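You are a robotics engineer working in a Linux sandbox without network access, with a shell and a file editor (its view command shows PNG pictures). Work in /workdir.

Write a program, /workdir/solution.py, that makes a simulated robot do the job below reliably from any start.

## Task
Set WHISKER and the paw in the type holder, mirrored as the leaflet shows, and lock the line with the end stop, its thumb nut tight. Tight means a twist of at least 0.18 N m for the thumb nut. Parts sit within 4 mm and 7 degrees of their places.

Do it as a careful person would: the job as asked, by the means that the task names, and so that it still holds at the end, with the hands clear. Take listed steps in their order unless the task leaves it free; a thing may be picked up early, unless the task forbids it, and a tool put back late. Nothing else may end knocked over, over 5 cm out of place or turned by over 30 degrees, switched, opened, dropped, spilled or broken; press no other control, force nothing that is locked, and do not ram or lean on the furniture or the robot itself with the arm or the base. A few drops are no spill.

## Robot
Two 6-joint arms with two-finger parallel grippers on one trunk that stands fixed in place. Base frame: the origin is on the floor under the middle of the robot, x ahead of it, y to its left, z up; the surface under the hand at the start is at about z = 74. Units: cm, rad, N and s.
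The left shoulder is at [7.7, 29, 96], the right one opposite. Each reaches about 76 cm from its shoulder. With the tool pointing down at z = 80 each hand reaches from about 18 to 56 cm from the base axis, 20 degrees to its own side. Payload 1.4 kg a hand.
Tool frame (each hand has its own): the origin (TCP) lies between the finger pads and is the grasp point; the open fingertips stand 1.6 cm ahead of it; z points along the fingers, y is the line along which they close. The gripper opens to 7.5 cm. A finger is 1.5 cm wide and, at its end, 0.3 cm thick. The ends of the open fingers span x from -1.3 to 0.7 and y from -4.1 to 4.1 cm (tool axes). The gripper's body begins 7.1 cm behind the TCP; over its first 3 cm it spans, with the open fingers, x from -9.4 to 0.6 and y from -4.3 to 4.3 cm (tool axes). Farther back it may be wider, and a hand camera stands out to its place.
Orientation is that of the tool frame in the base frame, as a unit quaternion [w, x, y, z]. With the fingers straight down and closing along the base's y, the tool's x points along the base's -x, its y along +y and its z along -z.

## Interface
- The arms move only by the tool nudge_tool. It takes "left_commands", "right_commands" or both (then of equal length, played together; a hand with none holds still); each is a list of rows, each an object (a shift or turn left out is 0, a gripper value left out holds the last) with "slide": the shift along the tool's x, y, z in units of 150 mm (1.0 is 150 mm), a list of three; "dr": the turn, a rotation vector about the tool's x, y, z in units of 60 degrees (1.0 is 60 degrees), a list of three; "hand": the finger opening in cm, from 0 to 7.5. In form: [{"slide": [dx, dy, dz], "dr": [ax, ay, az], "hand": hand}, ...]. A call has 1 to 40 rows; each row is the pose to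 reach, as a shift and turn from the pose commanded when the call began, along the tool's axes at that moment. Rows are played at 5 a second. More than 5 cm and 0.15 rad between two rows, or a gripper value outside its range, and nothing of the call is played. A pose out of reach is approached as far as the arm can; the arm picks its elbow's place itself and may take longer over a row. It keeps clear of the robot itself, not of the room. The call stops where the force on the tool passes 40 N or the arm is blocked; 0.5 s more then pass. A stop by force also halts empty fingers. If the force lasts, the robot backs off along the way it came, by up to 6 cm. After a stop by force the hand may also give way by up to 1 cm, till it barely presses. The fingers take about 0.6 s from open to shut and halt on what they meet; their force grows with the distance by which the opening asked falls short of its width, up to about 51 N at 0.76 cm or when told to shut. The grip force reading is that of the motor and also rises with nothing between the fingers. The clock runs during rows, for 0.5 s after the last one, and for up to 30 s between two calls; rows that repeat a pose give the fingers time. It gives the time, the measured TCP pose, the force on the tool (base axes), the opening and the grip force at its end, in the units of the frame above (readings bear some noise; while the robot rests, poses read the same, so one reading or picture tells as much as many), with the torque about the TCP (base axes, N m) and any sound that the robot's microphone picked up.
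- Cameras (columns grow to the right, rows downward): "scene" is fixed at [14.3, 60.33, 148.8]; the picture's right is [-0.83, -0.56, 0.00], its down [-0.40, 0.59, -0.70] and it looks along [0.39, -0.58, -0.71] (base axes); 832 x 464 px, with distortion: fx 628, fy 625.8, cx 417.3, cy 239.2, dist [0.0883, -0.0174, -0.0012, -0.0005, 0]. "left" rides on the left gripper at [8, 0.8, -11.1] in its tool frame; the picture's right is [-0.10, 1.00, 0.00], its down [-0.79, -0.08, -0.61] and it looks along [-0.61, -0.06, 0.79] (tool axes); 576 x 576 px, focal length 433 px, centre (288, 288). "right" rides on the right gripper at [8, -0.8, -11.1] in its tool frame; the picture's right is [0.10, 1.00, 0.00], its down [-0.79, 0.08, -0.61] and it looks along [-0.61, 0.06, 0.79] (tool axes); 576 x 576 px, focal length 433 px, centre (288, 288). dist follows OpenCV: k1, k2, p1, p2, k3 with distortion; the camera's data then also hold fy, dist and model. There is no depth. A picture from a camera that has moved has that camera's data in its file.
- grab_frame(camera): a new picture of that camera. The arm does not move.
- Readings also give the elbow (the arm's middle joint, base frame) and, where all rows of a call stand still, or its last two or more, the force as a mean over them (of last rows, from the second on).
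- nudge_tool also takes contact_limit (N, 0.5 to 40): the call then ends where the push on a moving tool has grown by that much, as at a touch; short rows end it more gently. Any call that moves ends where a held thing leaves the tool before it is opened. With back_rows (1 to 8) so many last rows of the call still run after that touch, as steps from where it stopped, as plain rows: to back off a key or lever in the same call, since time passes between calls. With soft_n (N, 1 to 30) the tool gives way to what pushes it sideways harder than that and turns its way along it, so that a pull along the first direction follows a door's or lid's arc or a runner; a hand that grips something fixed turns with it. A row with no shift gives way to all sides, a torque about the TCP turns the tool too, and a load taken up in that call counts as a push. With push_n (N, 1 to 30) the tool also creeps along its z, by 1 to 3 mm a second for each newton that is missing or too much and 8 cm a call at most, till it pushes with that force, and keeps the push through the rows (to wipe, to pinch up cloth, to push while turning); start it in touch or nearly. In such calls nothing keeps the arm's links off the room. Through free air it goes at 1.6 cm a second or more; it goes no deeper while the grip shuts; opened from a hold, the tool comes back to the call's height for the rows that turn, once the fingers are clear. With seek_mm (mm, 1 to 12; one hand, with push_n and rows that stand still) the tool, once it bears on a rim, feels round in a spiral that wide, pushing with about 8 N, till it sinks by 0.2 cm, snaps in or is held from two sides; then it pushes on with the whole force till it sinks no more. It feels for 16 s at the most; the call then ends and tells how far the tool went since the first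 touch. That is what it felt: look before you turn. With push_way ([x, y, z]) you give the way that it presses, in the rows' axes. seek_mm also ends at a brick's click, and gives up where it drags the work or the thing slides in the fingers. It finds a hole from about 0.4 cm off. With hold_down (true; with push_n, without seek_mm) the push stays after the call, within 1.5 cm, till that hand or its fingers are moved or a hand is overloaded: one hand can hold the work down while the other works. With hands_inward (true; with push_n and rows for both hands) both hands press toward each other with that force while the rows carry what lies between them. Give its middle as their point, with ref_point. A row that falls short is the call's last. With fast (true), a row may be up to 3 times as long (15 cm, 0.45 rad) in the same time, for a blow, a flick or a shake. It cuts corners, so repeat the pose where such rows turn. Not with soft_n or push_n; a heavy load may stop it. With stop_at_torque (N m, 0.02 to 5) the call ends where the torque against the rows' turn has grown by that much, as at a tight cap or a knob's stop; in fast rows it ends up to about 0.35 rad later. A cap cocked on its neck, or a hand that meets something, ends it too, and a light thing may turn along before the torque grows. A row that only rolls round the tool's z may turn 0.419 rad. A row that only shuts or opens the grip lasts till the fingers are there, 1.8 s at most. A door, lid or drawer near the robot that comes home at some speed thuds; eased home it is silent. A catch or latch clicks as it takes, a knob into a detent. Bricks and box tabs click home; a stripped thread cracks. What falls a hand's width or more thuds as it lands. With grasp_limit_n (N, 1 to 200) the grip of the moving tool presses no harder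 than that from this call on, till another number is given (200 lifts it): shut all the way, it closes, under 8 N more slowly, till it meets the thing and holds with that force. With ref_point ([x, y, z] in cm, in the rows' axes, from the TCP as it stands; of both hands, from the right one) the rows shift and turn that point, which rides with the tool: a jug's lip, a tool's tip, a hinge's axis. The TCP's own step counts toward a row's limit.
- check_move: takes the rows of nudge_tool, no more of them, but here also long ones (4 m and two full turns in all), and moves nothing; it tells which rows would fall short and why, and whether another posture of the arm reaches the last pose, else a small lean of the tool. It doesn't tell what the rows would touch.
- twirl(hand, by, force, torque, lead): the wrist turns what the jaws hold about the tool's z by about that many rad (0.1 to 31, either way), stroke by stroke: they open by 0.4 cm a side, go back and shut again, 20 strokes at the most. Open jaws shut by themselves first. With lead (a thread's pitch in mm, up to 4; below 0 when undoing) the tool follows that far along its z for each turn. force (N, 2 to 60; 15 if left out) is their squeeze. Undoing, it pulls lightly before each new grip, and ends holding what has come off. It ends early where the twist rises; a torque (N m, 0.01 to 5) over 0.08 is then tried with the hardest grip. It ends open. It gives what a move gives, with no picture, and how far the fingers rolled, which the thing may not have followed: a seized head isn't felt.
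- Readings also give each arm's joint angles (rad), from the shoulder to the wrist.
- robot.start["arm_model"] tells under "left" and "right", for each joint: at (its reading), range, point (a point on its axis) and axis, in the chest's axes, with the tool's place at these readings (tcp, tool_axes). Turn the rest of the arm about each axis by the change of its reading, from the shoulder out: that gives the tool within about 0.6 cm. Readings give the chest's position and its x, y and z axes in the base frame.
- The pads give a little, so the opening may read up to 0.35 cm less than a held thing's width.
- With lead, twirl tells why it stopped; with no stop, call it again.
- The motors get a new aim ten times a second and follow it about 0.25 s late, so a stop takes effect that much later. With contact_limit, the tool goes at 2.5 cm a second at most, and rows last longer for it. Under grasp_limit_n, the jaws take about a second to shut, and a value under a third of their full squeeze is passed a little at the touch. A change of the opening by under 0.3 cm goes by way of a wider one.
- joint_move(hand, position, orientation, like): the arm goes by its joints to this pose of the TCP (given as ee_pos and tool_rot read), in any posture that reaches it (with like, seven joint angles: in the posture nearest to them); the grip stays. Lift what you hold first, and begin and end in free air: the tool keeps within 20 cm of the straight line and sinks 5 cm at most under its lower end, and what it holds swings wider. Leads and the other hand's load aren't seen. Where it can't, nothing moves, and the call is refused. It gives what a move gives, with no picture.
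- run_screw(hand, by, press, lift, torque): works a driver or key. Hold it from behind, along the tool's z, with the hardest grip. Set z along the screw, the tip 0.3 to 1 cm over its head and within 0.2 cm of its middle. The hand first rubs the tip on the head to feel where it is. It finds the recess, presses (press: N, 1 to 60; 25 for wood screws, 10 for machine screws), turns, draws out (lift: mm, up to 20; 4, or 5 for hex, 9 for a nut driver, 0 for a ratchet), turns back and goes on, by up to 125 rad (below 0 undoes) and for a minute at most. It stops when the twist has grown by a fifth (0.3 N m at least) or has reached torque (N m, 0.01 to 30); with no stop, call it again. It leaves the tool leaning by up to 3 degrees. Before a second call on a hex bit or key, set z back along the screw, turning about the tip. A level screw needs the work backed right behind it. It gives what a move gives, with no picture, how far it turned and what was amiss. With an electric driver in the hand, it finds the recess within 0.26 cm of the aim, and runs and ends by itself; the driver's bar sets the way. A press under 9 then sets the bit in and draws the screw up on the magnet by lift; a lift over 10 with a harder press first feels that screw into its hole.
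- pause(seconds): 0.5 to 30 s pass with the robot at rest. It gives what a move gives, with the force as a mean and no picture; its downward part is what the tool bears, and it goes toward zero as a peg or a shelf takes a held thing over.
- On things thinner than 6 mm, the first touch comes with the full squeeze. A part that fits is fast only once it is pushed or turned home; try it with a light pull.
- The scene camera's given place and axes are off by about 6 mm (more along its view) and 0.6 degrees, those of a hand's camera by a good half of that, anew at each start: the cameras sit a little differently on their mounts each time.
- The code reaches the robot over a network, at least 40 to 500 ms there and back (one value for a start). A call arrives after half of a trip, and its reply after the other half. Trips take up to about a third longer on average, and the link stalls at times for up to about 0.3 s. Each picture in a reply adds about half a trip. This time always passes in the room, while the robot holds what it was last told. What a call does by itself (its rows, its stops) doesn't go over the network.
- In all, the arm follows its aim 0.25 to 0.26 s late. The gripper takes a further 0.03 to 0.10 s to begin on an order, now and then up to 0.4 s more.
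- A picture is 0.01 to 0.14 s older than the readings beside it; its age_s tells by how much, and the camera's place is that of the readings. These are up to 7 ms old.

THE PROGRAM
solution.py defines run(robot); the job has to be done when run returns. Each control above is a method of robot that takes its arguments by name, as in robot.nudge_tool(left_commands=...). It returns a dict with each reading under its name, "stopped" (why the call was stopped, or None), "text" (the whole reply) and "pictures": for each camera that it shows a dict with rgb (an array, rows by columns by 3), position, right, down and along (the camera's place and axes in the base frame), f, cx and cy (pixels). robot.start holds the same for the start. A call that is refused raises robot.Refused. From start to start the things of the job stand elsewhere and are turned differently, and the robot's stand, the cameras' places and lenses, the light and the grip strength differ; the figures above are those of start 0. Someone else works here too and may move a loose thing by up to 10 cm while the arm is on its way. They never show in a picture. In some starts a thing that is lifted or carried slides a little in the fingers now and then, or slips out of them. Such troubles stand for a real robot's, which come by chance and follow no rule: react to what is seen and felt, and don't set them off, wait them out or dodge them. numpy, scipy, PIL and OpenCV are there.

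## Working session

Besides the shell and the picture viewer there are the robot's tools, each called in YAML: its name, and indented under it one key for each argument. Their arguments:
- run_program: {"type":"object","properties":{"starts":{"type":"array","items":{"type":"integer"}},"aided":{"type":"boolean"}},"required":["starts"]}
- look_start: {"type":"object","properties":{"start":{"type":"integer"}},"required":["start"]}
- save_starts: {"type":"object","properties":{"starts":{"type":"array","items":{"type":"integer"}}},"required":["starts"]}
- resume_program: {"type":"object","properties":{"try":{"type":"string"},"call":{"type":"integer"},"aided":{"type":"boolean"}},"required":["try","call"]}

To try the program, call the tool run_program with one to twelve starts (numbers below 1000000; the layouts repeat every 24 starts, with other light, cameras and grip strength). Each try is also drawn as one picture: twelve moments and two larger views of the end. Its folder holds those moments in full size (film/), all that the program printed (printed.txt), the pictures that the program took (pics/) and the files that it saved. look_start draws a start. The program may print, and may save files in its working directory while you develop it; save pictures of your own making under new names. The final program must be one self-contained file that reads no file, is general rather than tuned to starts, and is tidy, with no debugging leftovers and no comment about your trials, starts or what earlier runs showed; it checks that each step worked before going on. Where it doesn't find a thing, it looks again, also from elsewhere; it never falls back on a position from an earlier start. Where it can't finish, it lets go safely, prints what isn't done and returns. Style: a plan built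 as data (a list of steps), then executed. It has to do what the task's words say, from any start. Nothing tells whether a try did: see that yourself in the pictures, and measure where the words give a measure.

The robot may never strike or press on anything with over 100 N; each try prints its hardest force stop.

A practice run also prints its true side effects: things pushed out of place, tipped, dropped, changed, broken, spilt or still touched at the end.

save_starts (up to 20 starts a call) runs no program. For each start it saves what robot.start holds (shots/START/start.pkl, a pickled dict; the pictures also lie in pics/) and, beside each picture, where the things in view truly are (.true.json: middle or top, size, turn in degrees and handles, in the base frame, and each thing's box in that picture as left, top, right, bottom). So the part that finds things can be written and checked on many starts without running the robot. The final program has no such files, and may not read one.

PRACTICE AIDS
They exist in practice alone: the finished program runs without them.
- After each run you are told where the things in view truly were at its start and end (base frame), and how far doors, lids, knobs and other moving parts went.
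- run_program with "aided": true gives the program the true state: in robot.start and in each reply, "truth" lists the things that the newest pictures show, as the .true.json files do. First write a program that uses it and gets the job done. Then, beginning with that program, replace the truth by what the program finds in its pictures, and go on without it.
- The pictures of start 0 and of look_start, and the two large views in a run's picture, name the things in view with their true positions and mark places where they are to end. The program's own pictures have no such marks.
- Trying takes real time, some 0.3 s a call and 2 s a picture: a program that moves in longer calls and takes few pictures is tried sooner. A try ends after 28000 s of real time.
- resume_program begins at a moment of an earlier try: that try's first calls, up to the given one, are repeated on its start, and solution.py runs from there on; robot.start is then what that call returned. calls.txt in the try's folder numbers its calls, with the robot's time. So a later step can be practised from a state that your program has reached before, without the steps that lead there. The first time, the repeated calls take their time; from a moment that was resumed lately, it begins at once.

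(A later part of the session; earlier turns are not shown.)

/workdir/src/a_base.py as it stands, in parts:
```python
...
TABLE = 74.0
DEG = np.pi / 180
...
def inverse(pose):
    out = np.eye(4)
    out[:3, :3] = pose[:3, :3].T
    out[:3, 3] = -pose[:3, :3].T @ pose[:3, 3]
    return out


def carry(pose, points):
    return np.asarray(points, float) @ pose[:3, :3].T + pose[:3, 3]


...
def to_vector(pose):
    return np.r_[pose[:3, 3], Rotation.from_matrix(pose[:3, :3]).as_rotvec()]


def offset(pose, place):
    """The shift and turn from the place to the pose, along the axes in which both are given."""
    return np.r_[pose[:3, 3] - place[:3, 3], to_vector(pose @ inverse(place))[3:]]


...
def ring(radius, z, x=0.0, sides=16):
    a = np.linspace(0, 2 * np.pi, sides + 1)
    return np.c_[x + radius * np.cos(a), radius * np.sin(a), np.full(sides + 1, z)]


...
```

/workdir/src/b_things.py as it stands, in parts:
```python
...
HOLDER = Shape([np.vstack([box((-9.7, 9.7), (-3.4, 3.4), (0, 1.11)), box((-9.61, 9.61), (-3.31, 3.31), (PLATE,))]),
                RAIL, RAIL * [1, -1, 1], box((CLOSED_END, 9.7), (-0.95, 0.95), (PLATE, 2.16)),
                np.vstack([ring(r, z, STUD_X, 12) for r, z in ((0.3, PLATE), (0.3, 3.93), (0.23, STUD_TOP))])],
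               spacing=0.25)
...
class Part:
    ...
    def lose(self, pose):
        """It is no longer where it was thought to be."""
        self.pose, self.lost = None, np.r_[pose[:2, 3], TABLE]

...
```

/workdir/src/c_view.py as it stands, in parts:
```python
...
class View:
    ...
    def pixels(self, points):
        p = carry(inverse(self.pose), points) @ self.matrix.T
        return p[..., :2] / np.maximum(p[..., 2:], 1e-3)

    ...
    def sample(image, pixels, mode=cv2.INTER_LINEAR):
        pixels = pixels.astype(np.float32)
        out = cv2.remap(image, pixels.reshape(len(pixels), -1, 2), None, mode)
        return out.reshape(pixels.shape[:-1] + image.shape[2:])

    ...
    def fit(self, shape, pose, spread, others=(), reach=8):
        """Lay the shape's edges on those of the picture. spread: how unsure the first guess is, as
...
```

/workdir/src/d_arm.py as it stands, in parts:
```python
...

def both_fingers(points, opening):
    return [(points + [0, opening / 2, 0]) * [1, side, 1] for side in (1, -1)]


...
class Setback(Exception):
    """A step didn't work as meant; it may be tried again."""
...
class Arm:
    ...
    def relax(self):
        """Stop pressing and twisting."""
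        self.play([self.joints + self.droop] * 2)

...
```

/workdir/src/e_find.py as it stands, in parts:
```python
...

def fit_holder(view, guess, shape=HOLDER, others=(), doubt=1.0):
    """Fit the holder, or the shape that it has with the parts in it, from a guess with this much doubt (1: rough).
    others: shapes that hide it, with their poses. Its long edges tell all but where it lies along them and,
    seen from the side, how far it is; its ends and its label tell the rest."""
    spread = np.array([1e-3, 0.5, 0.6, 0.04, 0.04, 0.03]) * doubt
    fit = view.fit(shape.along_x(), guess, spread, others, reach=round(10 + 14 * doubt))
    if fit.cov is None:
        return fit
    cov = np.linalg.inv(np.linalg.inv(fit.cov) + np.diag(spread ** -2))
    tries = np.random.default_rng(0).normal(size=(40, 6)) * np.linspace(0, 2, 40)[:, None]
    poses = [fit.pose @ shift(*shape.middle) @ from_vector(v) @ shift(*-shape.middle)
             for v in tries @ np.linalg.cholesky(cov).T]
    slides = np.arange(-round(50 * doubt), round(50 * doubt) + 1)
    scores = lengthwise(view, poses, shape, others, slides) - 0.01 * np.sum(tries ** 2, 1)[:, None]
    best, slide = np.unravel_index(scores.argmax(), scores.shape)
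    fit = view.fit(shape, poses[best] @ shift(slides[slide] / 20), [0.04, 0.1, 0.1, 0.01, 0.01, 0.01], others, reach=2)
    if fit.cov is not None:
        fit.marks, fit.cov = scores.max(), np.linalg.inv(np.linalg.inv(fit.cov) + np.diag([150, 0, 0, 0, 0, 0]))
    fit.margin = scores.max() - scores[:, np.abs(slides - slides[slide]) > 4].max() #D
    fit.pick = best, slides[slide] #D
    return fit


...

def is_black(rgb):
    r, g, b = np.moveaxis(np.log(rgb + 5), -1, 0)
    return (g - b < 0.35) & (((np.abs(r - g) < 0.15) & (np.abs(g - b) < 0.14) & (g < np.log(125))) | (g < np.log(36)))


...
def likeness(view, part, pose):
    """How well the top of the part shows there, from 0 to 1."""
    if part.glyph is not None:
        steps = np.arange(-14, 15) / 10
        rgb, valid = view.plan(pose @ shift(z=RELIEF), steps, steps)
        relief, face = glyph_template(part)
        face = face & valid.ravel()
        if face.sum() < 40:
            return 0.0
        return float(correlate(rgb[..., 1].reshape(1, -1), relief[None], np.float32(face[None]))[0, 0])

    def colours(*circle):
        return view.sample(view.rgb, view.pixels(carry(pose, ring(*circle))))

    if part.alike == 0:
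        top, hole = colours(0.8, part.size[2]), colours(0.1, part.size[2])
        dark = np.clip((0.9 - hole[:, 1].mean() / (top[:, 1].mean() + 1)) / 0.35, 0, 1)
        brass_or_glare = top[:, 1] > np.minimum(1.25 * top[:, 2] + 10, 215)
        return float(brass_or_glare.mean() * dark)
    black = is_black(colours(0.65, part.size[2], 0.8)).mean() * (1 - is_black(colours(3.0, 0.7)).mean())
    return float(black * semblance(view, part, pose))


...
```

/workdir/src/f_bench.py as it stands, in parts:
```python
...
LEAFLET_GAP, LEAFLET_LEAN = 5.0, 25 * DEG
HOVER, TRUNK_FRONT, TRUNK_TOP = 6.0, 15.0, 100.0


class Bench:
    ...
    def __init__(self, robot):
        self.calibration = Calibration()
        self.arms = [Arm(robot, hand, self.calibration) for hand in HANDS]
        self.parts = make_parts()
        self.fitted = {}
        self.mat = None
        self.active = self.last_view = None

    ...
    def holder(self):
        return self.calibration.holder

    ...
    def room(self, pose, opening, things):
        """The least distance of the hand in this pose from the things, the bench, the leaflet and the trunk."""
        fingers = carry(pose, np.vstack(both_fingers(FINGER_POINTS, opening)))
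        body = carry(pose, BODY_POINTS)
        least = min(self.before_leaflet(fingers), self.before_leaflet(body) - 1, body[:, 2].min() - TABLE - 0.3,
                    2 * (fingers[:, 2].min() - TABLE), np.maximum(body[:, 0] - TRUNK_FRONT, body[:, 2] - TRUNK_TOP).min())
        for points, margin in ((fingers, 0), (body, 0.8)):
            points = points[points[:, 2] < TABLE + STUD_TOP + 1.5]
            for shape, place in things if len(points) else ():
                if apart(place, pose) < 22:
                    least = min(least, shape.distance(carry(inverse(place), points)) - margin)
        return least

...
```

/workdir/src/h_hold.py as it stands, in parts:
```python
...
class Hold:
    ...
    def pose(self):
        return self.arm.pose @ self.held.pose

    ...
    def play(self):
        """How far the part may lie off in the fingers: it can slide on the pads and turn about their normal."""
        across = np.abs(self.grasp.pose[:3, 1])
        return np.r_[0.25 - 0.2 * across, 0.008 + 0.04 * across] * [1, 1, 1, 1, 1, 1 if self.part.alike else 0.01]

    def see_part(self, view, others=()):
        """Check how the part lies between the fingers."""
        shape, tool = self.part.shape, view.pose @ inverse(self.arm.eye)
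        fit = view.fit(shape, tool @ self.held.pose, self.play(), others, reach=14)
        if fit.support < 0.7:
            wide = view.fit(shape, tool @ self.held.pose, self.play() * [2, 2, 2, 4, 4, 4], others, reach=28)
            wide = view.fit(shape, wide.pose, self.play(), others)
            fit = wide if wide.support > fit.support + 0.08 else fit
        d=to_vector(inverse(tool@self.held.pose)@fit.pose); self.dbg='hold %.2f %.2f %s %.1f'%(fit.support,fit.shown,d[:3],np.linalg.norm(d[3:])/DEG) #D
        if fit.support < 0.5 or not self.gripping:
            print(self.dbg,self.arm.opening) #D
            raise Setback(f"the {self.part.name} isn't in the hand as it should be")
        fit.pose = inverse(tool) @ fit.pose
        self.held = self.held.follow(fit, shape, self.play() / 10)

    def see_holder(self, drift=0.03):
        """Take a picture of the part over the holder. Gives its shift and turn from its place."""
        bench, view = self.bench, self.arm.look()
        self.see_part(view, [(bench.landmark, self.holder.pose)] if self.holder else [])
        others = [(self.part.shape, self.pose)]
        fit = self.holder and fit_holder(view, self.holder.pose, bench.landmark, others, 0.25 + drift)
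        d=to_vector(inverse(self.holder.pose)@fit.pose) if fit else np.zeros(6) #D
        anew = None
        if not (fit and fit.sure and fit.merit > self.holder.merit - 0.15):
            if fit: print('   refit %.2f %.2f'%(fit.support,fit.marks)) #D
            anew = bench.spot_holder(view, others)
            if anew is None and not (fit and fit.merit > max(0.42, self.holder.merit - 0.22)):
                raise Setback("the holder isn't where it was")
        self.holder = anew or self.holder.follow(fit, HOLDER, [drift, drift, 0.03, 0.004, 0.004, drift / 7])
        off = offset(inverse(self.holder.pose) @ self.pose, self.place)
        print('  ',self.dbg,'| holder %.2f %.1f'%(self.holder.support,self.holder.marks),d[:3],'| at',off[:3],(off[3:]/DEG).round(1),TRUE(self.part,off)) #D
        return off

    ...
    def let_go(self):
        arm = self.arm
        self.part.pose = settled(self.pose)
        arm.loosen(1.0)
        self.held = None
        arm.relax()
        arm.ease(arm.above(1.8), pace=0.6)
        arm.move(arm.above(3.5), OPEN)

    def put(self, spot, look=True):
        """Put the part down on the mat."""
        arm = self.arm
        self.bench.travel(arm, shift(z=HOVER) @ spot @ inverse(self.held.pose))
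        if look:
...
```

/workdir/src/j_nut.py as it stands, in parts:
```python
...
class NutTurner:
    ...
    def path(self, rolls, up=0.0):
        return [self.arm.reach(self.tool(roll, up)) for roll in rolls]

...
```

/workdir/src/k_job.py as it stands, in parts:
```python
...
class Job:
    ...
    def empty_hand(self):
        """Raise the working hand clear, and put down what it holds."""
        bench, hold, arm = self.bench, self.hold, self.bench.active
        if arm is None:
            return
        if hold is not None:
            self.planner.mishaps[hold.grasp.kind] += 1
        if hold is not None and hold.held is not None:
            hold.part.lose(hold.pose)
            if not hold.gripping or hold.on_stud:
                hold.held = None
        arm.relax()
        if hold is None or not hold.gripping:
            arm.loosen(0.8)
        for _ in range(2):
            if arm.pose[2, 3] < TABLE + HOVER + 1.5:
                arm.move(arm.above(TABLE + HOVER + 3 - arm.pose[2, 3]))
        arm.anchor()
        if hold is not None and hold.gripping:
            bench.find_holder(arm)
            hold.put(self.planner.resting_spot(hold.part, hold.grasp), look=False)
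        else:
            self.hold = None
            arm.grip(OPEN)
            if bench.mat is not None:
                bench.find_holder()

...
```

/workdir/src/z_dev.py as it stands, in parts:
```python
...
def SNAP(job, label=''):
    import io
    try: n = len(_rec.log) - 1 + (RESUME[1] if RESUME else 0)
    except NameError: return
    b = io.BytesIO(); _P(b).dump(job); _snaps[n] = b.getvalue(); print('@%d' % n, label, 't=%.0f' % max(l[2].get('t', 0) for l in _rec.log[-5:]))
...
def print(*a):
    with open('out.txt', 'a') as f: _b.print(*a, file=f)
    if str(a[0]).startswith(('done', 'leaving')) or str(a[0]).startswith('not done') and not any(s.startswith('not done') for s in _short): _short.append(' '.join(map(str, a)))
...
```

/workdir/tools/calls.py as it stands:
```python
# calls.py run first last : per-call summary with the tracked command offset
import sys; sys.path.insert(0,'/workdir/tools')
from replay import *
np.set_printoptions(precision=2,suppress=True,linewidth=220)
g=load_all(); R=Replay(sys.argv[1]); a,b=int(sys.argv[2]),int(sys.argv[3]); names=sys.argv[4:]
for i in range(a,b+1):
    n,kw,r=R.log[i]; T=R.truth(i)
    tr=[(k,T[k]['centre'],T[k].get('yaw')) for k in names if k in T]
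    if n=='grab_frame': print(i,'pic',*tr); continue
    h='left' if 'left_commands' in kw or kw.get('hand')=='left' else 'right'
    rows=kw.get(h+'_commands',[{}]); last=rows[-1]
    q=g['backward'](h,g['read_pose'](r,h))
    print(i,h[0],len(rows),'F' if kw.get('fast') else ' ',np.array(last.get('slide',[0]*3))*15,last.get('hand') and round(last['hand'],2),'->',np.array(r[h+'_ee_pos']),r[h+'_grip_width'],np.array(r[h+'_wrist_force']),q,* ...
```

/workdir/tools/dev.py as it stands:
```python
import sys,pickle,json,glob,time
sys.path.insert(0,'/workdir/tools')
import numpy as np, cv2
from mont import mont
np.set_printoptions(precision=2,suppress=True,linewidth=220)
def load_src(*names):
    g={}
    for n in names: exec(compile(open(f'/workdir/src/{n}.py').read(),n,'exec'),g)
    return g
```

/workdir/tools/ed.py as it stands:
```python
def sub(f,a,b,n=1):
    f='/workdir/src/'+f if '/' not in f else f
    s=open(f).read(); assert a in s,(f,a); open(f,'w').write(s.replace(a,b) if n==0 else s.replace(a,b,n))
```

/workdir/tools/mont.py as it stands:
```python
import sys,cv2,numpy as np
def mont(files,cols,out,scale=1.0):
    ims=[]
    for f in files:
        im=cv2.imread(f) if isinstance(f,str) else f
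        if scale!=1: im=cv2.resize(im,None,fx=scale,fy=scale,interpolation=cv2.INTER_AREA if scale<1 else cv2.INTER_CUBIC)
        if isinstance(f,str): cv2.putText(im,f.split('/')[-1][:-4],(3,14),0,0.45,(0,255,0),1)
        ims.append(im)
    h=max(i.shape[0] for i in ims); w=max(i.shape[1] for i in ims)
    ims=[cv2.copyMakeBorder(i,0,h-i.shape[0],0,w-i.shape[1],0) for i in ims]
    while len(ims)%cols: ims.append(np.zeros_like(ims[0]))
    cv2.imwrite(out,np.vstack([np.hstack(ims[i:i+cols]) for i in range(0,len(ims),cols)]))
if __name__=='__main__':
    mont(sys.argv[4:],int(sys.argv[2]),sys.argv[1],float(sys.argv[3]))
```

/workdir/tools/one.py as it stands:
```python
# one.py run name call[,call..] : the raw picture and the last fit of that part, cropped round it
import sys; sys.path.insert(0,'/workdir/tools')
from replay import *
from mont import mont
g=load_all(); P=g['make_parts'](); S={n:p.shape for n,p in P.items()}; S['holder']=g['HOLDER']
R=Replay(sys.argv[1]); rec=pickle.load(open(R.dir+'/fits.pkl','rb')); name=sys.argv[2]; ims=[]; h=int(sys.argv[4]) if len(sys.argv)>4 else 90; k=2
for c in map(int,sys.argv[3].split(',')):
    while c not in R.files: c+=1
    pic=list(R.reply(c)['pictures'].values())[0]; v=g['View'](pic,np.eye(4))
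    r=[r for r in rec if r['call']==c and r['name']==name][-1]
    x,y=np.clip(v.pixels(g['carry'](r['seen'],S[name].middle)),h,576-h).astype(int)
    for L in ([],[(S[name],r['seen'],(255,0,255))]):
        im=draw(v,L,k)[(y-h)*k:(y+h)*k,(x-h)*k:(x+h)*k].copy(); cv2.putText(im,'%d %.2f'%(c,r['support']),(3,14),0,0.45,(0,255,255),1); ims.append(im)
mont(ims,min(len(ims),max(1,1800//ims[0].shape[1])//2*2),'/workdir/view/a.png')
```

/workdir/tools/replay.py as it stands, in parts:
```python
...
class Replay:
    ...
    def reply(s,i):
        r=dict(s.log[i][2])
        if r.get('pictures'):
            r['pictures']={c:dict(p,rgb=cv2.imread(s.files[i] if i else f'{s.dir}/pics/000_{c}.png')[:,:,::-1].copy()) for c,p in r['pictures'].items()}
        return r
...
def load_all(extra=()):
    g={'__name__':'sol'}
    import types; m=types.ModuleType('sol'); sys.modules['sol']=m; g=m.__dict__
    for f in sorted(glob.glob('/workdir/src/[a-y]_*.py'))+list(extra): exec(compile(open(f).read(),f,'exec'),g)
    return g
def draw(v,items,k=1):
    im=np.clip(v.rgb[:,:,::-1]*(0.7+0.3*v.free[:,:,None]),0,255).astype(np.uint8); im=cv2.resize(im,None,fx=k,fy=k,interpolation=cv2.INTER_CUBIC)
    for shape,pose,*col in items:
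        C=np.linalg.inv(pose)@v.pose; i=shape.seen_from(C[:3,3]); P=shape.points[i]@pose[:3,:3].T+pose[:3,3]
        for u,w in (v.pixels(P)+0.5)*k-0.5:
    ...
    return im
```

```bash
cd /workdir && cat > tools/rs.py <<'E'
# rs.py RUN SNAP [last]: replay the present source on a recorded try, from a snapshot
import sys,io; sys.path.insert(0,'/workdir/tools')
from replay import *
import builtins
def start(run,snap):
    g=load_all(['/workdir/src/z_dev.py']); R=Replay(run); R.i=snap
    g['print']=builtins.print; rec=g['_rec']=g['_Rec'](R); rec.log=R.log[:snap+1]
    g['SNAP']=lambda job,label='': builtins.print('@%d'%R.i,label)
    job=g['_U'](io.BytesIO(pickle.load(open(R.dir+'/snaps.pkl','rb'))[snap])).load()
    np.set_printoptions(precision=2,suppress=True,linewidth=200)
    return g,R,job
def go(g,job):
    try: list(g['itertools'].dropwhile(job.attempt,g['PLAN']))
    except Diverged as e: print('DIVERGED',e)
if __name__=='__main__':
    g,R,job=start(sys.argv[1],int(sys.argv[2]))
    if len(sys.argv)>3: R.log=R.log[:int(sys.argv[3])+1]
    go(g,job)
E
cat > /tmp/t1.py <<'E'
import sys; sys.path.insert(0,'/workdir/tools')
from rs import *
g,R,job=start('041_start70',651); R.log=R.log[:679]
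H=g['Hold']; old=H.see_part
def sp(s,view,others=()):
    tool=view.pose@g['inverse'](s.arm.eye); guess=tool@s.held.pose; sh=s.part.shape
    for nm,sp,re in (('tight',s.play()/4,2),('norm',s.play(),14),('wide',s.play()*[2,2,2,4,4,4],28)):
        f=view.fit(sh,guess,sp,others,reach=re); d=g['to_vector'](g['inverse'](guess)@f.pose)
        print('      ',R.i,nm,'%.2f %.2f'%(f.support,f.shown),d[:3],d[3:]*57.3,np.sqrt(np.diag(f.cov))[:3])
    old(s,view,others)
H.see_part=sp
go(g,job)
E
python3 /tmp/t1.py | cut -c1-160; python3 tools/calls.py 041_start70 669 678 | cut -c1-150;  python3 tools/one.py 041_start70 "end stop" 672,674,676,678 110
```

```text
@651 set the end stop over the stud
@651 fetch end stop
route end stop 0.2 n 0 left tilt 0 skew 0 q 0 [38.08  4.26] True
  near end stop 0.91 1.00 [ 0.    0.17 -0.04] 0.3 z 73.96
  near end stop 0.85 1.00 [0.02 0.19 0.05] 0.4 z 74.01
  down [-0.14 -0.07  0.24] q2 1.43
  down [-0.09  0.07  0.05] q2 1.43
       661 tight 0.67 0.59 [0.05 0.   0.06] [ 0.   -0.12 -0.01] [0.09 0.08 0.13]
       661 norm 0.75 0.59 [ 0.03 -0.04  0.09] [-0.02  0.12  0.1 ] [0.08 0.09 0.13]
       661 wide 0.74 0.59 [ 0.04 -0.05  0.07] [-0.24  0.03  0.12] [0.08 0.09 0.13]
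   hold 0.75 0.59 [ 0.03 -0.04  0.09] 0.2
       664 tight 0.69 0.59 [ 0.02 -0.   -0.04] [-0.    0.22  0.02] [0.09 0.11 0.14]
       664 norm 0.70 0.59 [ 0.07 -0.01 -0.11] [-0.09 -0.28  0.14] [0.09 0.09 0.14]
       664 wide 0.68 0.61 [ 0.09  0.   -0.14] [-0.27 -0.41  0.61] [0.09 0.08 0.14]
   hold 0.70 0.59 [ 0.07 -0.01 -0.11] 0.3 | holder 0.50 3.0 [0. 0. 0.] | at [-0.07 -0.51  4.23] [-0.5  1.   0.6] 
       666 tight 0.69 0.59 [ 0.02 -0.   -0.02] [-0.01  0.08  0.01] [0.09 0.09 0.14]
       666 norm 0.77 0.59 [ 0.05  0.   -0.08] [-0.06 -0.24  0.1 ] [0.09 0.08 0.14]
       666 wide 0.81 0.59 [ 0.07  0.01 -0.1 ] [-0.13 -0.39  0.39] [0.09 0.08 0.14]
   hold 0.77 0.59 [ 0.05  0.   -0.08] 0.3 | holder 0.48 2.6 [-0.06 -0.03 -0.04] | at [ 0.06 -0.01  4.3 ] [-0.5  0.1  0. ] 
       668 tight 0.64 0.59 [ 0.   -0.    0.01] [-0.   -0.05  0.02] [0.1  0.1  0.16]
       668 norm 0.66 0.59 [-0.05  0.05  0.11] [ 0.03  0.06 -0.08] [0.1  0.08 0.15]
       668 wide 0.66 0.51 [ 0.03  0.02 -0.05] [-0.61 -0.03  1.08] [0.1  0.05 0.16]
   refit 0.46 2.59
   hold 0.66 0.59 [-0.05  0.05  0.11] 0.1 | holder 0.48 2.6 [ 0.1  -0.08  0.02] | at [ 0.07 -0.02  3.59] [-0.1  1.8  0.3] 
       670 tight 0.64 0.59 [-0.01 -0.01 -0.  ] [0.   0.19 0.02] [0.1  0.11 0.16]
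       670 norm 0.65 0.59 [-0.01 -0.02 -0.01] [-0.05 -0.1   0.09] [0.1  0.09 0.16]
       670 wide 0.61 0.59 [ 0.02  0.   -0.06] [-0.33  0.1   0.79] [0.1  0.09 0.17]
   refit 0.46 2.62
   no holder 0.47 2.70 0.42
   hold 0.65 0.59 [-0.01 -0.02 -0.01] 0.1 | holder 0.46 2.6 [0.14 0.02 0.04] | at [-0.03 -0.15  3.34] [0.1 0.2 0.1] 
       672 tight 0.73 0.59 [-0.01 -0.01  0.  ] [0.   0.22 0.02] [0.1  0.09 0.15]
       672 norm 0.74 0.59 [-0.04 -0.01  0.03] [-0.04  0.58  0.02] [0.1  0.08 0.15]
       672 wide 0.76 0.59 [-0.05 -0.02  0.04] [-0.16  0.71 -0.13] [0.1  0.08 0.14]
   refit 0.46 2.62
   hold 0.74 0.59 [-0.04 -0.01  0.03] 0.6 | holder 0.49 2.6 [-0.01  0.04  0.06] | at [0.06 0.02 2.14] [ 0.4  1.1 -0.3] 
       674 tight 0.57 0.56 [ 0.01 -0.01  0.04] [-0.   -0.29  0.02] [0.13 0.12 0.19]
       674 norm 0.61 0.56 [-0.21  0.04  0.33] [-0.05  1.33 -0.17] [0.12 0.1  0.16]
       674 wide 0.65 0.56 [-0.49  0.12  0.66] [ 0.97  3.8  -2.16] [0.11 0.09 0.14]
   refit 0.43 2.71
   no holder 0.46 2.65 0.32
   hold 0.69 0.57 [-0.5   0.13  0.68] 4.0 | holder 0.43 2.7 [-0.04  0.05  0.02] | at [-0.42  0.11  1.12] [ 1.   3.7 -2.1] 
       676 tight 0.62 0.56 [-0.02  0.   -0.  ] [ 0.    0.05 -0.01] [0.12 0.11 0.15]
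       676 norm 0.60 0.56 [-0.02  0.    0.12] [ 0.09 -1.53 -0.07] [0.14 0.11 0.17]
       676 wide 0.68 0.56 [0.04 0.03 0.06] [ 1.26 -2.    0.09] [0.1  0.08 0.14]
   refit 0.45 2.66
   no holder 0.44 2.60 0.39
   hold 0.70 0.56 [0.04 0.03 0.06] 2.4 | holder 0.45 2.7 [ 0.02 -0.04 -0.13] | at [-0.33  0.15  1.13] [ 1.2  0.4 -0.9] 
       678 tight 0.56 0.56 [-0.    0.    0.04] [ 0.   -0.61 -0.  ] [0.12 0.12 0.16]
       678 norm 0.62 0.57 [-0.08  0.01  0.13] [ 0.05 -0.33  0.  ] [0.11 0.11 0.15]
       678 wide 0.69 0.50 [-0.14  0.01  0.21] [ 1.18 -0.17 -0.54] [0.1  0.05 0.13]
   refit 0.46 2.69
   hold 0.72 0.48 [-0.17  0.01  0.23] 1.3 | holder 0.49 2.7 [ 0.03 -0.03 -0.08] | at [-0.41  0.2   1.2 ] [-0.   0.3  0.2] 
set the end stop over the stud: the end stop sticks on its way down
SETBACK
@678 set the end stop over the stud
DIVERGED call 679 nudge_tool
669 l 9 F [ 0.08 -0.02  0.08] None -> [39.28 21.28 80.61] 1.77 [-1.7  0.1 -0.7] [ 0.32  0.53  1.86  0.71  1.52 -0.79] 
670 pic
671 l 14 F [-0.01  0.08  1.54] None -> [39.51 21.29 79.4 ] 1.77 [-1.7  0.5  0.3] [ 0.32  0.56  1.87  0.67  1.52 -0.79] 
672 pic
673 l 17 F [0.09 0.06 1.97] None -> [39.51 21.27 77.66] 1.77 [-2.7 -0.4  0.9] [ 0.31  0.6   1.89  0.61  1.5  -0.8 ] 
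674 pic
675 l 15 F [-0.31 -0.04  1.21] None -> [39.53 21.28 77.62] 1.77 [-2.5  1.1  8.3] [ 0.3   0.59  1.91  0.58  1.47 -0.79] 
676 pic
677 l 17 F [ 0.08 -0.03  0.59] None -> [39.54 21.22 77.57] 1.77 [-2.9  0.1 12.7] [ 0.3   0.6   1.88  0.61  1.47 -0.78] 
678 pic
```

View /workdir/view/a.png

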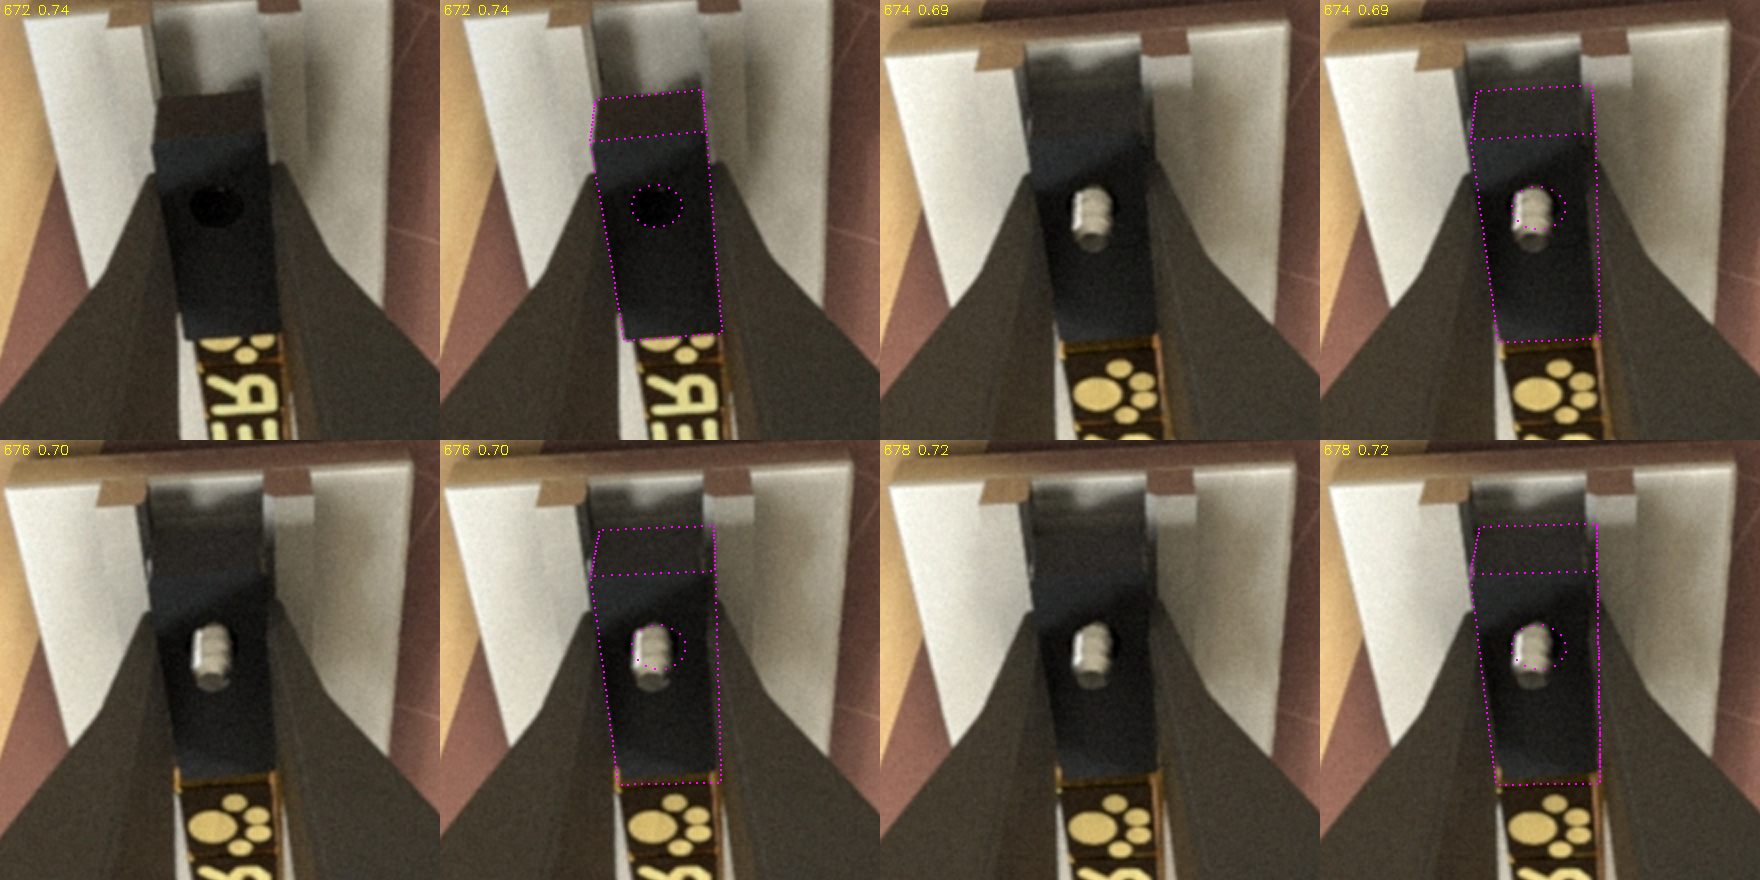

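```bash
cd /workdir && cat > /tmp/e.py <<'E'
import sys; sys.path.insert(0,'/workdir/tools')
from ed import sub
sub('h_hold.py','''        """Check how the part lies between the fingers."""
        shape, tool = self.part.shape, view.pose @ inverse(self.arm.eye)
        fit = view.fit(shape, tool @ self.held.pose, self.play(), others, reach=14)
        if fit.support < 0.7:
            wide = view.fit(shape, tool @ self.held.pose, self.play() * [2, 2, 2, 4, 4, 4], others, reach=28)
            wide = view.fit(shape, wide.pose, self.play(), others)
            fit = wide if wide.support > fit.support + 0.08 else fit
        d=to_vector(inverse(tool@self.held.pose)@fit.pose); self.dbg='hold %.2f %.2f %s %.1f'%(fit.support,fit.shown,d[:3],np.linalg.norm(d[3:])/DEG) #D
        if fit.support < 0.5 or not self.gripping:
            print(self.dbg,self.arm.opening) #D
            raise Setback(f"the {self.part.name} isn't in the hand as it should be")
''','''        """Check how the part lies between the fingers. Among other things, whose edges may be taken for its
        own, it counts as moved only if the picture is clear about that."""
        shape, tool = self.part.shape, view.pose @ inverse(self.arm.eye)
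        guess = tool @ self.held.pose
        fit = view.fit(shape, guess, self.play(), others, reach=14)
        if fit.support < 0.7:
            wide = view.fit(shape, guess, self.play() * [2, 2, 2, 4, 4, 4], others, reach=28)
            wide = view.fit(shape, wide.pose, self.play(), others)
            fit = wide if wide.support > fit.support + 0.08 else fit
        d=to_vector(inverse(tool@self.held.pose)@fit.pose); self.dbg='hold %.2f %.2f %s %.1f'%(fit.support,fit.shown,d[:3],np.linalg.norm(d[3:])/DEG) #D
        if fit.support < 0.5 or not self.gripping:
            print(self.dbg,self.arm.opening) #D
            raise Setback(f"the {self.part.name} isn't in the hand as it should be")
        moved = np.linalg.norm(offset(fit.pose, guess)[:3])
        if others and moved > 0.25:
            unmoved = view.fit(shape, guess, self.play() / 4, others, reach=2)
            self.dbg+=' UNMOVED %.2f'%unmoved.support #D
            fit = unmoved if unmoved.support > max(0.45, fit.support - 0.05 - 0.15 * moved) else fit
''')
sub('h_hold.py','''        fit = self.holder and fit_holder(view, self.holder.pose, bench.landmark, others, 0.25 + drift)
''','''        fit = self.holder and self.follow_holder(view, others, 0.25 + drift)
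''')
sub('h_hold.py','''    def see_holder(self, drift=0.03):''','''    def follow_holder(self, view, others, doubt):
        """The holder's fit near its last one. It can slide but not rise, so a jump in height has to be clear."""
        last, shape = self.holder.pose, self.bench.landmark
        fit = fit_holder(view, last, shape, others, doubt)
        if abs(fit.pose[2, 3] - last[2, 3]) > 0.25:
            level = fit_holder(view, last, shape, others, doubt, rise=0.1)
            print('   JUMP',fit.pose[:3,3]-last[:3,3],'%.2f'%fit.merit,level.pose[:3,3]-last[:3,3],'%.2f'%level.merit) #D
            fit = level if level.merit > fit.merit - 0.1 else fit
        return fit

    def see_holder(self, drift=0.03):''')
sub('e_find.py','''def fit_holder(view, guess, shape=HOLDER, others=(), doubt=1.0):''','''def fit_holder(view, guess, shape=HOLDER, others=(), doubt=1.0, rise=0.6):''')
sub('e_find.py','''[1e-3, 0.5, 0.6, 0.04, 0.04, 0.03]''','''[1e-3, 0.5, rise, 0.04, 0.04, 0.03]''')
# trunk
sub('f_bench.py','''HOVER, TRUNK_FRONT, TRUNK_TOP = 6.0, 15.0, 100.0
''','''HOVER = 6.0
''')
sub('f_bench.py','''2 * (fingers[:, 2].min() - TABLE), np.maximum(body[:, 0] - TRUNK_FRONT, body[:, 2] - TRUNK_TOP).min())''','''2 * (fingers[:, 2].min() - TABLE), from_trunk(pose))''')
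sub('d_arm.py','''

def both_fingers(''','''
# The x and z of the trunk's upper front edge, and the balls round the hand and its camera that keep off it.
TRUNK_EDGE = np.array([17.6, 86.6])
HAND_BALLS, BALL_RADII = np.array([(-4.8, 0, -8.9), (8.9, 0, -12)]), np.array([6.4, 1.3])


def from_trunk(pose):
    beyond = np.maximum(carry(pose, HAND_BALLS)[:, ::2] - TRUNK_EDGE, 0)
    return np.min(np.linalg.norm(beyond, axis=1) - BALL_RADII)


def both_fingers(''')
# empty hand
sub('k_job.py','''        if hold is not None:
            self.planner.mishaps[hold.grasp.kind] += 1
        if hold is not None and hold.held is not None:
            hold.part.lose(hold.pose)
            if not hold.gripping or hold.on_stud:
                hold.held = None
        arm.relax()
''','''        arm.relax()
        if hold is not None:
            self.planner.mishaps[hold.grasp.kind] += 1
        if hold is not None and hold.held is not None:
            hold.part.lose(hold.pose)
            if not hold.gripping or hold.on_stud:
                hold.held = None
''')
E
python3 /tmp/e.py; python3 tools/rs.py 041_start70 651 678 | tail -12 | cut -c1-170;  python3 tools/rs.py 041_start72 459 488 | tail -8 | cut -c1-170
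```

```text
   hold 0.77 0.59 [ 0.05  0.   -0.08] 0.3 | holder 0.48 2.6 [-0.06 -0.03 -0.04] | at [ 0.06 -0.01  4.3 ] [-0.5  0.1  0. ] 
   refit 0.46 2.59
   hold 0.66 0.59 [-0.05  0.05  0.11] 0.1 | holder 0.48 2.6 [ 0.1  -0.08  0.02] | at [ 0.07 -0.02  3.59] [-0.1  1.8  0.3] 
   refit 0.46 2.62
   no holder 0.47 2.70 0.42
   hold 0.65 0.59 [-0.01 -0.02 -0.01] 0.1 | holder 0.46 2.6 [0.14 0.02 0.04] | at [-0.03 -0.15  3.34] [0.1 0.2 0.1] 
   refit 0.46 2.62
   hold 0.74 0.59 [-0.04 -0.01  0.03] 0.6 | holder 0.49 2.6 [-0.01  0.04  0.06] | at [0.06 0.02 2.14] [ 0.4  1.1 -0.3] 
   refit 0.44 2.71
   no holder 0.47 2.68 0.33
   hold 0.69 0.57 [-0.5   0.13  0.68] 4.0 UNMOVED 0.57 | holder 0.44 2.7 [-0.07  0.05 -0.03] | at [ 0.11 -0.01  0.46] [ 0.   0.2 -0.1] 
DIVERGED call 676 nudge_tool
   hold 0.88 0.62 [-0.05 -0.01  0.04] 0.5 | holder 0.72 2.7 [0.27 0.12 0.12] | at [-0.28  0.12  2.78] [-0.3  0.3  0.2] 
   hold 0.89 0.62 [-0.11  0.01  0.11] 1.1 | holder 0.75 2.8 [ 0.05 -0.02 -0.01] | at [ 0.01 -0.32  2.11] [-0.7  0.7  0.1] 
   hold 0.87 0.62 [-0.09  0.01  0.1 ] 0.9 | holder 0.79 2.9 [-0.4   0.01 -0.03] | at [ 0.41 -0.23  1.98] [-0.6 -0.5 -0.3] 
   hold 0.90 0.62 [-0.07  0.    0.07] 0.7 | holder 0.76 2.8 [-0.13 -0.01 -0.01] | at [ 0.08 -0.18  1.94] [-0.5 -0.2 -0.1] 
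   JUMP [-0.38 -0.01  0.57] 0.87 [ 0.06 -0.08 -0.09] 0.88
   hold 0.94 0.62 [-0.06  0.    0.07] 0.6 | holder 0.78 2.7 [ 0.08  0.07 -0.09] | at [-0.08 -0.12  1.5 ] [ 0.1 -0.1  0.1] 
   hold 0.89 0.62 [-0.05  0.    0.05] 0.5 | holder 0.76 2.7 [ 0.02 -0.08 -0.01] | at [-0.11  0.07  1.55] [-1.2  0.2  0.2] 
DIVERGED call 487 grab_frame
```

```bash
cd /workdir && cat > /tmp/j.py <<'E'
import re,glob,numpy as np
np.set_printoptions(precision=2,suppress=True,linewidth=200)
S=[]
for f in sorted(glob.glob('runs/0[34]*/out.txt')):
    cur=[]
    for i,l in enumerate(open(f)):
        m=re.match(r'  down \[(.*?)\] q2 ([\d.]+)',l)
        if m: cur.append(np.r_[np.array(m[1].split(),float),float(m[2])])
        elif cur: S.append((f[5:16],i,np.array(cur))); cur=[]
print(len(S),np.bincount([len(s[2]) for s in S]))
for s in S:
    a=s[2]
    if np.abs(a[:,:2]).max()>0.5 or a[:,2].max()>0.8 or len(a)>4: print(s[0],s[1],'q2',a[0,3],*[r[:3] for r in a])
E
python3 /tmp/j.py | cut -c1-260
```

```text
389 [  0 165 113  52  23  15   6   6   3   2   4]
035_start49 40 q2 1.1 [-0.04  0.01  0.37] [-0.05  0.08 -0.4 ] [ 0.   -0.04  0.21] [ 0.28 -0.27  0.46] [ 0.09 -0.    0.32] [ 0.1  -0.28  0.28]
036_start53 36 q2 1.11 [-0.12 -0.08  0.22] [-0.14  0.1  -0.31] [-0.52  0.08 -0.46] [ 0.39 -0.14  0.41] [ 0.14 -0.03  0.05]
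036_start53 126 q2 0.96 [-0.51 -0.03 -0.06] [ 0.06 -0.12  0.52] [-0.05 -0.03  0.07]
036_start53 235 q2 1.1 [0.29 0.22 0.21] [-0.34  0.19 -0.15] [0.16 0.02 0.31] [-0.29  0.2  -0.14] [-0.18  0.09 -0.29] [-0.2  -0.06 -0.07]
036_start54 172 q2 0.56 [0.4  0.05 0.68] [-0.14  0.04 -0.4 ] [-0.34 -0.04 -0.33] [0.59 0.1  0.97] [-0.17 -0.08 -0.51] [-0.14  0.02 -0.15]
036_start56 57 q2 1.15 [0.27 0.22 0.2 ] [-0.26 -0.14 -0.1 ] [0.13 0.15 0.35] [-0.43 -0.02 -0.41] [-0.01 -0.09 -0.09]
036_start56 175 q2 1.32 [0.19 0.08 0.12] [ 0.27 -0.02  0.13] [-0.08 -0.12 -0.22] [-0.38  0.27 -0.31] [0.01 0.11 0.  ]
036_start56 215 q2 0.67 [0.49 0.21 0.39] [ 0.17 -0.16  0.5 ] [-0.57  0.19 -0.04] [ 0.38 -0.07  0.76] [ 0.63 -0.1   1.32] [ 0.51 -0.21  1.24] [-0.07  0.05 -0.3 ]
037_start48 23 q2 1.6 [-0.5  -1.97  2.4 ] [-0.56 -1.8   2.52] [-0.73 -1.75  2.37] [-0.83 -2.03  2.39] [-0.65 -1.76  2.49] [-0.79 -1.94  2.41] [-0.73 -1.9   2.32] [-0.81 -1.89  2.35] [-0.78 -1.8   2.43] [-0.77 -1.82  2.5 ]
037_start48 45 q2 1.26 [ 0.14 -0.19 -0.56] [ 0.31 -0.06 -0.36] [ 0.04 -0.3  -0.53] [ 0.08 -0.15 -0.34] [-0.13 -0.27 -0.53] [ 0.06 -0.2  -0.21]
037_start48 74 q2 1.72 [ 0.02 -0.23 -0.28] [ 0.09 -0.21 -0.4 ] [ 0.08 -0.29 -0.23] [ 0.02 -0.37 -0.44] [ 0.08 -0.22 -0.27] [ 0.02 -0.24 -0.4 ] [ 0.17 -0.2  -0.29]
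038_start59 27 q2 2.4 [ 0.02 -0.07  0.46] [ 0.15 -0.32  0.42] [ 0.36 -0.68  0.39] [ 0.37 -0.69  0.38] [ 0.33 -0.61  0.37] [ 0.33 -0.59  0.36] [ 0.27 -0.47  0.37] [ 0.26 -0.46  0.37]
038_start59 98 q2 1.35 [-0.1  -0.26  0.69] [ 0.18 -0.35  0.79] [-0.22 -0.41  0.54] [ 0.12 -0.43  0.71] [-0.23 -0.5   0.49] [-0.06 -0.37  0.62] [ 0.02 -0.42  0.62] [-0.03 -0.37  0.62] [-0.25 -0.26  0.52]
038_start59 185 q2 2.4 [ 0.09 -0.11  0.44] [ 0.11 -0.1   0.47] [ 0.12 -0.1   0.45] [ 0.1  -0.07  0.41] [ 0.12 -0.08  0.44] [ 0.11 -0.08  0.42]
038_start59 300 q2 1.68 [0.19 0.09 0.7 ] [0.39 0.33 0.69] [0.5  0.41 0.65] [0.33 0.39 0.68] [0.16 0.25 0.65] [0.28 0.36 0.67] [0.23 0.12 0.67] [0.51 0.28 0.65] [0.44 0.31 0.63] [0.3  0.34 0.64]
039_start50 141 q2 0.98 [-0.73 -0.45 -0.56] [-0.07 -0.11  0.03]
039_start50 258 q2 1.24 [ 0.29 -0.18  0.31] [-0.03  0.02 -0.27] [-0.2   0.19  0.21] [-0.34  0.28 -0.12] [ 0.04 -0.14  0.36] [ 0.48 -0.32  0.23] [-0.2   0.13  0.15]
039_start57 167 q2 1.04 [0.39 0.04 0.47] [-0.75 -0.06 -0.46] [-0.6  -0.22 -0.59] [ 0.2   0.32 -0.27]
040_start60 49 q2 1.04 [ 0.52 -0.58  0.77] [0.1  0.08 0.05]
040_start60 74 q2 0.84 [ 0.14 -0.36 -0.09] [0.36 0.35 0.93] [-0.58 -0.4  -0.63] [-0.53  0.04 -0.46] [-0.27 -0.07  0.62] [-0.44 -0.15 -0.77] [-0.26 -0.18 -0.43] [0.19 0.07 0.93] [-0.12 -0.43 -0.17] [-0.55 -0.16 -0.63]
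040_start60 90 q2 0.83 [-0.51  0.05 -0.2 ] [ 0.19 -0.35  0.2 ] [-0.25 -0.43 -0.54] [0.21 0.01 0.66] [-0.32 -0.02 -0.03] [-0.12  0.05 -0.71] [ 0.   -0.34 -0.48] [-0.5  -0.01 -0.1 ] [-0.01  0.07 -0.08]
040_start63 193 q2 0.86 [ 0.11 -0.27 -0.08] [ 0.48 -0.06  0.49] [-0.84  0.24 -0.63] [-0.54  0.08 -0.34] [0.18 0.01 0.09]
040_start65 156 q2 0.95 [-0.51 -0.26 -0.21] [0.16 0.4  0.72] [0.73 0.03 0.49] [-0.43 -0.4  -0.27] [-0.18 -0.19  0.11]
041_start64 134 q2 1.03 [0.53 0.05 0.73] [-0.6  -0.35 -0.53] [-0.1   0.12  0.43] [-0.13  0.28  0.07] [-0.    0.26 -0.25]
041_start64 158 q2 1.21 [-0.53  0.1  -0.53] [-0.18  0.19 -0.28] [ 0.   -0.03 -0.05]
041_start66 37 q2 1.33 [-0.1   0.17  0.16] [ 0.19 -0.04  0.2 ] [ 0.35 -0.09 -0.02] [-0.22 -0.1  -0.48] [ 0.08  0.06 -0.14]
041_start66 140 q2 0.99 [ 0.02  0.23 -0.06] [-0.    0.13 -0.21] [-0.31  0.12 -0.04] [-0.29 -0.04 -0.07] [ 0.17  0.1  -0.02]
041_start66 175 q2 0.81 [-0.15 -0.27  0.05] [0.35 0.19 0.22] [-0.83  0.   -0.92] [0.3  0.16 0.49] [-0.32  0.01 -0.36]
041_start66 231 q2 1.21 [-0.18 -0.16  0.23] [-0.04  0.16  0.18] [ 0.01 -0.01 -0.21] [-0.43 -0.12 -0.17] [-0.28 -0.04 -0.08] [-0.33 -0.03 -0.2 ] [-0.04 -0.05 -0.11]
041_start68 16 q2 0.84 [0.44 0.55 0.73] [-0.28  0.49 -0.15] [-0.09 -0.4  -0.09] [-0.22 -0.31 -0.55] [0.37 0.1  0.29] [0.46 0.16 0.66] [-0.49  0.27 -0.66] [-0.25 -0.27 -0.34]
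041_start68 130 q2 0.98 [-0.13 -0.24 -0.4 ] [-0.05 -0.35  0.29] [-0.25  0.19  0.12] [ 0.05 -0.    0.33] [0.03 0.1  0.14]
041_start68 155 q2 1.06 [ 0.79 -0.07  0.46] [-0.36  0.37 -0.27] [ 0.22 -0.02  0.1 ] [0.09 0.14 0.07]
041_start68 173 q2 1.17 [0.61 0.09 0.02] [-0.02 -0.03  0.01]
041_start68 199 q2 0.8 [0.02 0.05 0.4 ] [-0.32 -0.05 -0.43] [-0.17 -0.25 -0.05] [ 0.24 -0.18  0.65] [ 0.94 -0.44  1.28] [-0.12 -0.2  -0.77] [-0.36  0.31 -0.28] [-0.82  0.41 -0.81] [ 1.17 -0.69  0.55] [-0.34  0.24 -0.03]
041_start68 250 q2 0.64 [0.38 0.78 0.78] [-0.14  0.02 -0.32] [0.63 0.53 0.59] [0.27 0.16 0.99] [ 0.56  0.36 -0.15] [ 0.07 -0.2  -0.04]
041_start68 262 q2 1.11 [ 0.11 -0.33  0.65] [ 0.23 -0.49  0.39] [-0.08 -0.18  0.48] [0.27 0.01 0.41] [ 0.21  0.07 -0.22]
041_start70 123 q2 1.22 [ 0.38 -0.74  1.25] [ 0.43 -0.72  1.2 ] [ 0.55 -0.6   1.19] [ 0.56 -0.44  1.22] [-0.23  0.03 -0.42] [ 0.11 -0.11 -0.86] [-0.02 -0.22 -0.8 ] [ 0.19 -0.09 -0.3 ]
041_start70 143 q2 1.36 [-0.36  0.52  0.19] [-0.19  0.32 -0.07] [-0.12  0.49 -0.07] [-0.05  0.3   0.39] [0.05 0.3  0.2 ]
041_start70 181 q2 0.94 [-0.04  0.44  0.08] [ 0.27 -0.03  0.78] [-0.03  0.19 -0.26] [-0.09 -0.06  0.31] [-0.13  0.16 -0.12]
041_start70 197 q2 0.8 [ 0.21 -0.28  0.52] [ 0.42 -0.23  0.94] [ 0.03 -0.08  0.06]
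041_start70 231 q2 1.13 [ 0.21 -0.21  0.2 ] [-0.13  0.13 -0.38] [-0.09 -0.06  0.35] [-0.23  0.21 -0.4 ] [ 0.23 -0.19  0.11]
041_start70 302 q2 0.73 [0.32 0.09 0.83] [-0.28  0.06 -0.4 ] [-0.09  0.19 -0.41] [ 0.66 -0.18  1.81] [-0.27  0.02  0.32]
041_start70 316 q2 0.75 [-0.16 -0.01 -0.3 ] [ 0.72 -0.1   0.94] [-0.04 -0.08 -0.44] [0.14 0.19 0.39] [-0.01  0.08 -0.42] [ 0.29 -0.04  0.82] [ 0.15 -0.13  0.26]
041_start70 454 q2 1.21 [0.12 0.11 0.18] [ 0.62 -0.08  0.31] [ 0.01 -0.01  0.01]
041_start71 36 q2 0.81 [ 0.36 -0.06  0.89] [-0.19 -0.22 -0.4 ] [ 0.58 -0.32  1.08] [-0.17 -0.05 -0.05]
041_start72 179 q2 1.04 [-0.07  0.    0.32] [-0.2   0.12 -0.33] [ 0.17 -0.29  0.4 ] [-0.25  0.16 -0.28] [-0.3   0.06 -0.24] [-0.11  0.11 -0.4 ] [ 0.16 -0.06 -0.16]
```

```bash
cd /workdir && cat > /tmp/t2.py <<'E'
import sys; sys.path.insert(0,'/workdir/tools')
from replay import *
from mont import mont
g=load_all(); P=g['make_parts'](); part=P['end stop']; carry,ring=g['carry'],g['ring']
np.set_printoptions(precision=2,suppress=True,linewidth=200)
R=Replay('041_start70'); rec=pickle.load(open(R.dir+'/fits.pkl','rb')); ims=[]
for c in (687,778,869,960,1051,1053,770):
    while c not in R.files: c+=1
    H=[r for r in rec if r['call']==c and r['name']=='holder']
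    if not H: continue
    h=H[-1]; pic=list(R.reply(c)['pictures'].values())[0]; v=g['View'](pic,h['cam']); hp=h['cam']@h['seen']
    for z in (0,0.6):
        f=v.fit(part.shape,hp@g['shift'](z=z)@part.place,[0.15,0.06,0.1,0.02,0.02,0.02],[(g['HOLDER'],hp)],reach=5)
        col=lambda *ci: v.sample(v.rgb,v.pixels(carry(f.pose,ring(*ci))))
        print(c,z,'%.2f %.2f'%(f.support,f.shown),g['to_vector'](g['inverse'](hp@part.place)@f.pose)[:3],'black %.2f ring %.2f semb %.2f'%(g['is_black'](col(0.65,1.4,0.8)).mean(),g['is_black'](col(3.0,0.7)).mean(),g['semblance'](v,part,f.pose)),col(0.65,1.4,0.8).reshape(-1,3).mean(0))
    ims.append(draw(v,[]))
mont(ims[:6],3,'/workdir/view/a.png')
E
python3 /tmp/t2.py
```

```text
687 0 0.60 0.32 [-0.03  0.05  0.03] black 1.00 ring 0.53 semb 0.76 [62.66 64.08 63.76]
687 0.6 0.75 0.30 [-0.07 -0.06  0.57] black 1.00 ring 0.53 semb 0.87 [60.68 62.17 61.68]
778 0 0.73 0.37 [-0.04  0.03  0.04] black 1.00 ring 0.47 semb 0.79 [92.01 94.16 93.9 ]
778 0.6 0.81 0.35 [-0.09 -0.08  0.55] black 1.00 ring 0.47 semb 0.77 [92.46 94.27 93.9 ]
869 0 0.86 0.42 [-0.09  0.05  0.05] black 1.00 ring 0.47 semb 0.00 [87.35 89.53 88.41]
869 0.6 0.87 0.43 [-0.07 -0.08  0.57] black 1.00 ring 0.47 semb 0.00 [87.44 89.37 88.33]
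960 0 0.70 0.42 [-0.01  0.04  0.05] black 1.00 ring 0.47 semb 0.13 [97.68 99.35 98.51]
960 0.6 0.80 0.41 [-0.04 -0.08  0.56] black 1.00 ring 0.47 semb 0.05 [97.4  99.3  98.44]
1051 0 0.87 0.37 [-0.06  0.04  0.05] black 1.00 ring 0.47 semb 0.69 [98.01 99.46 99.29]
1051 0.6 0.87 0.37 [ 0.02 -0.08  0.56] black 1.00 ring 0.47 semb 0.90 [96.77 99.07 97.69]
1053 0 0.85 0.79 [0.02 0.01 0.15] black 1.00 ring 0.00 semb 0.00 [64.88 65.28 63.61]
1053 0.6 0.87 0.78 [ 0.   -0.07  0.52] black 1.00 ring 0.00 semb 0.00 [64.84 65.38 63.49]
770 0 0.86 0.49 [0.01 0.03 0.07] black 1.00 ring 0.35 semb 0.00 [86.25 87.9  86.67]
770 0.6 0.90 0.47 [-0.02 -0.08  0.53] black 1.00 ring 0.35 semb 0.00 [86.41 88.16 86.89]
```

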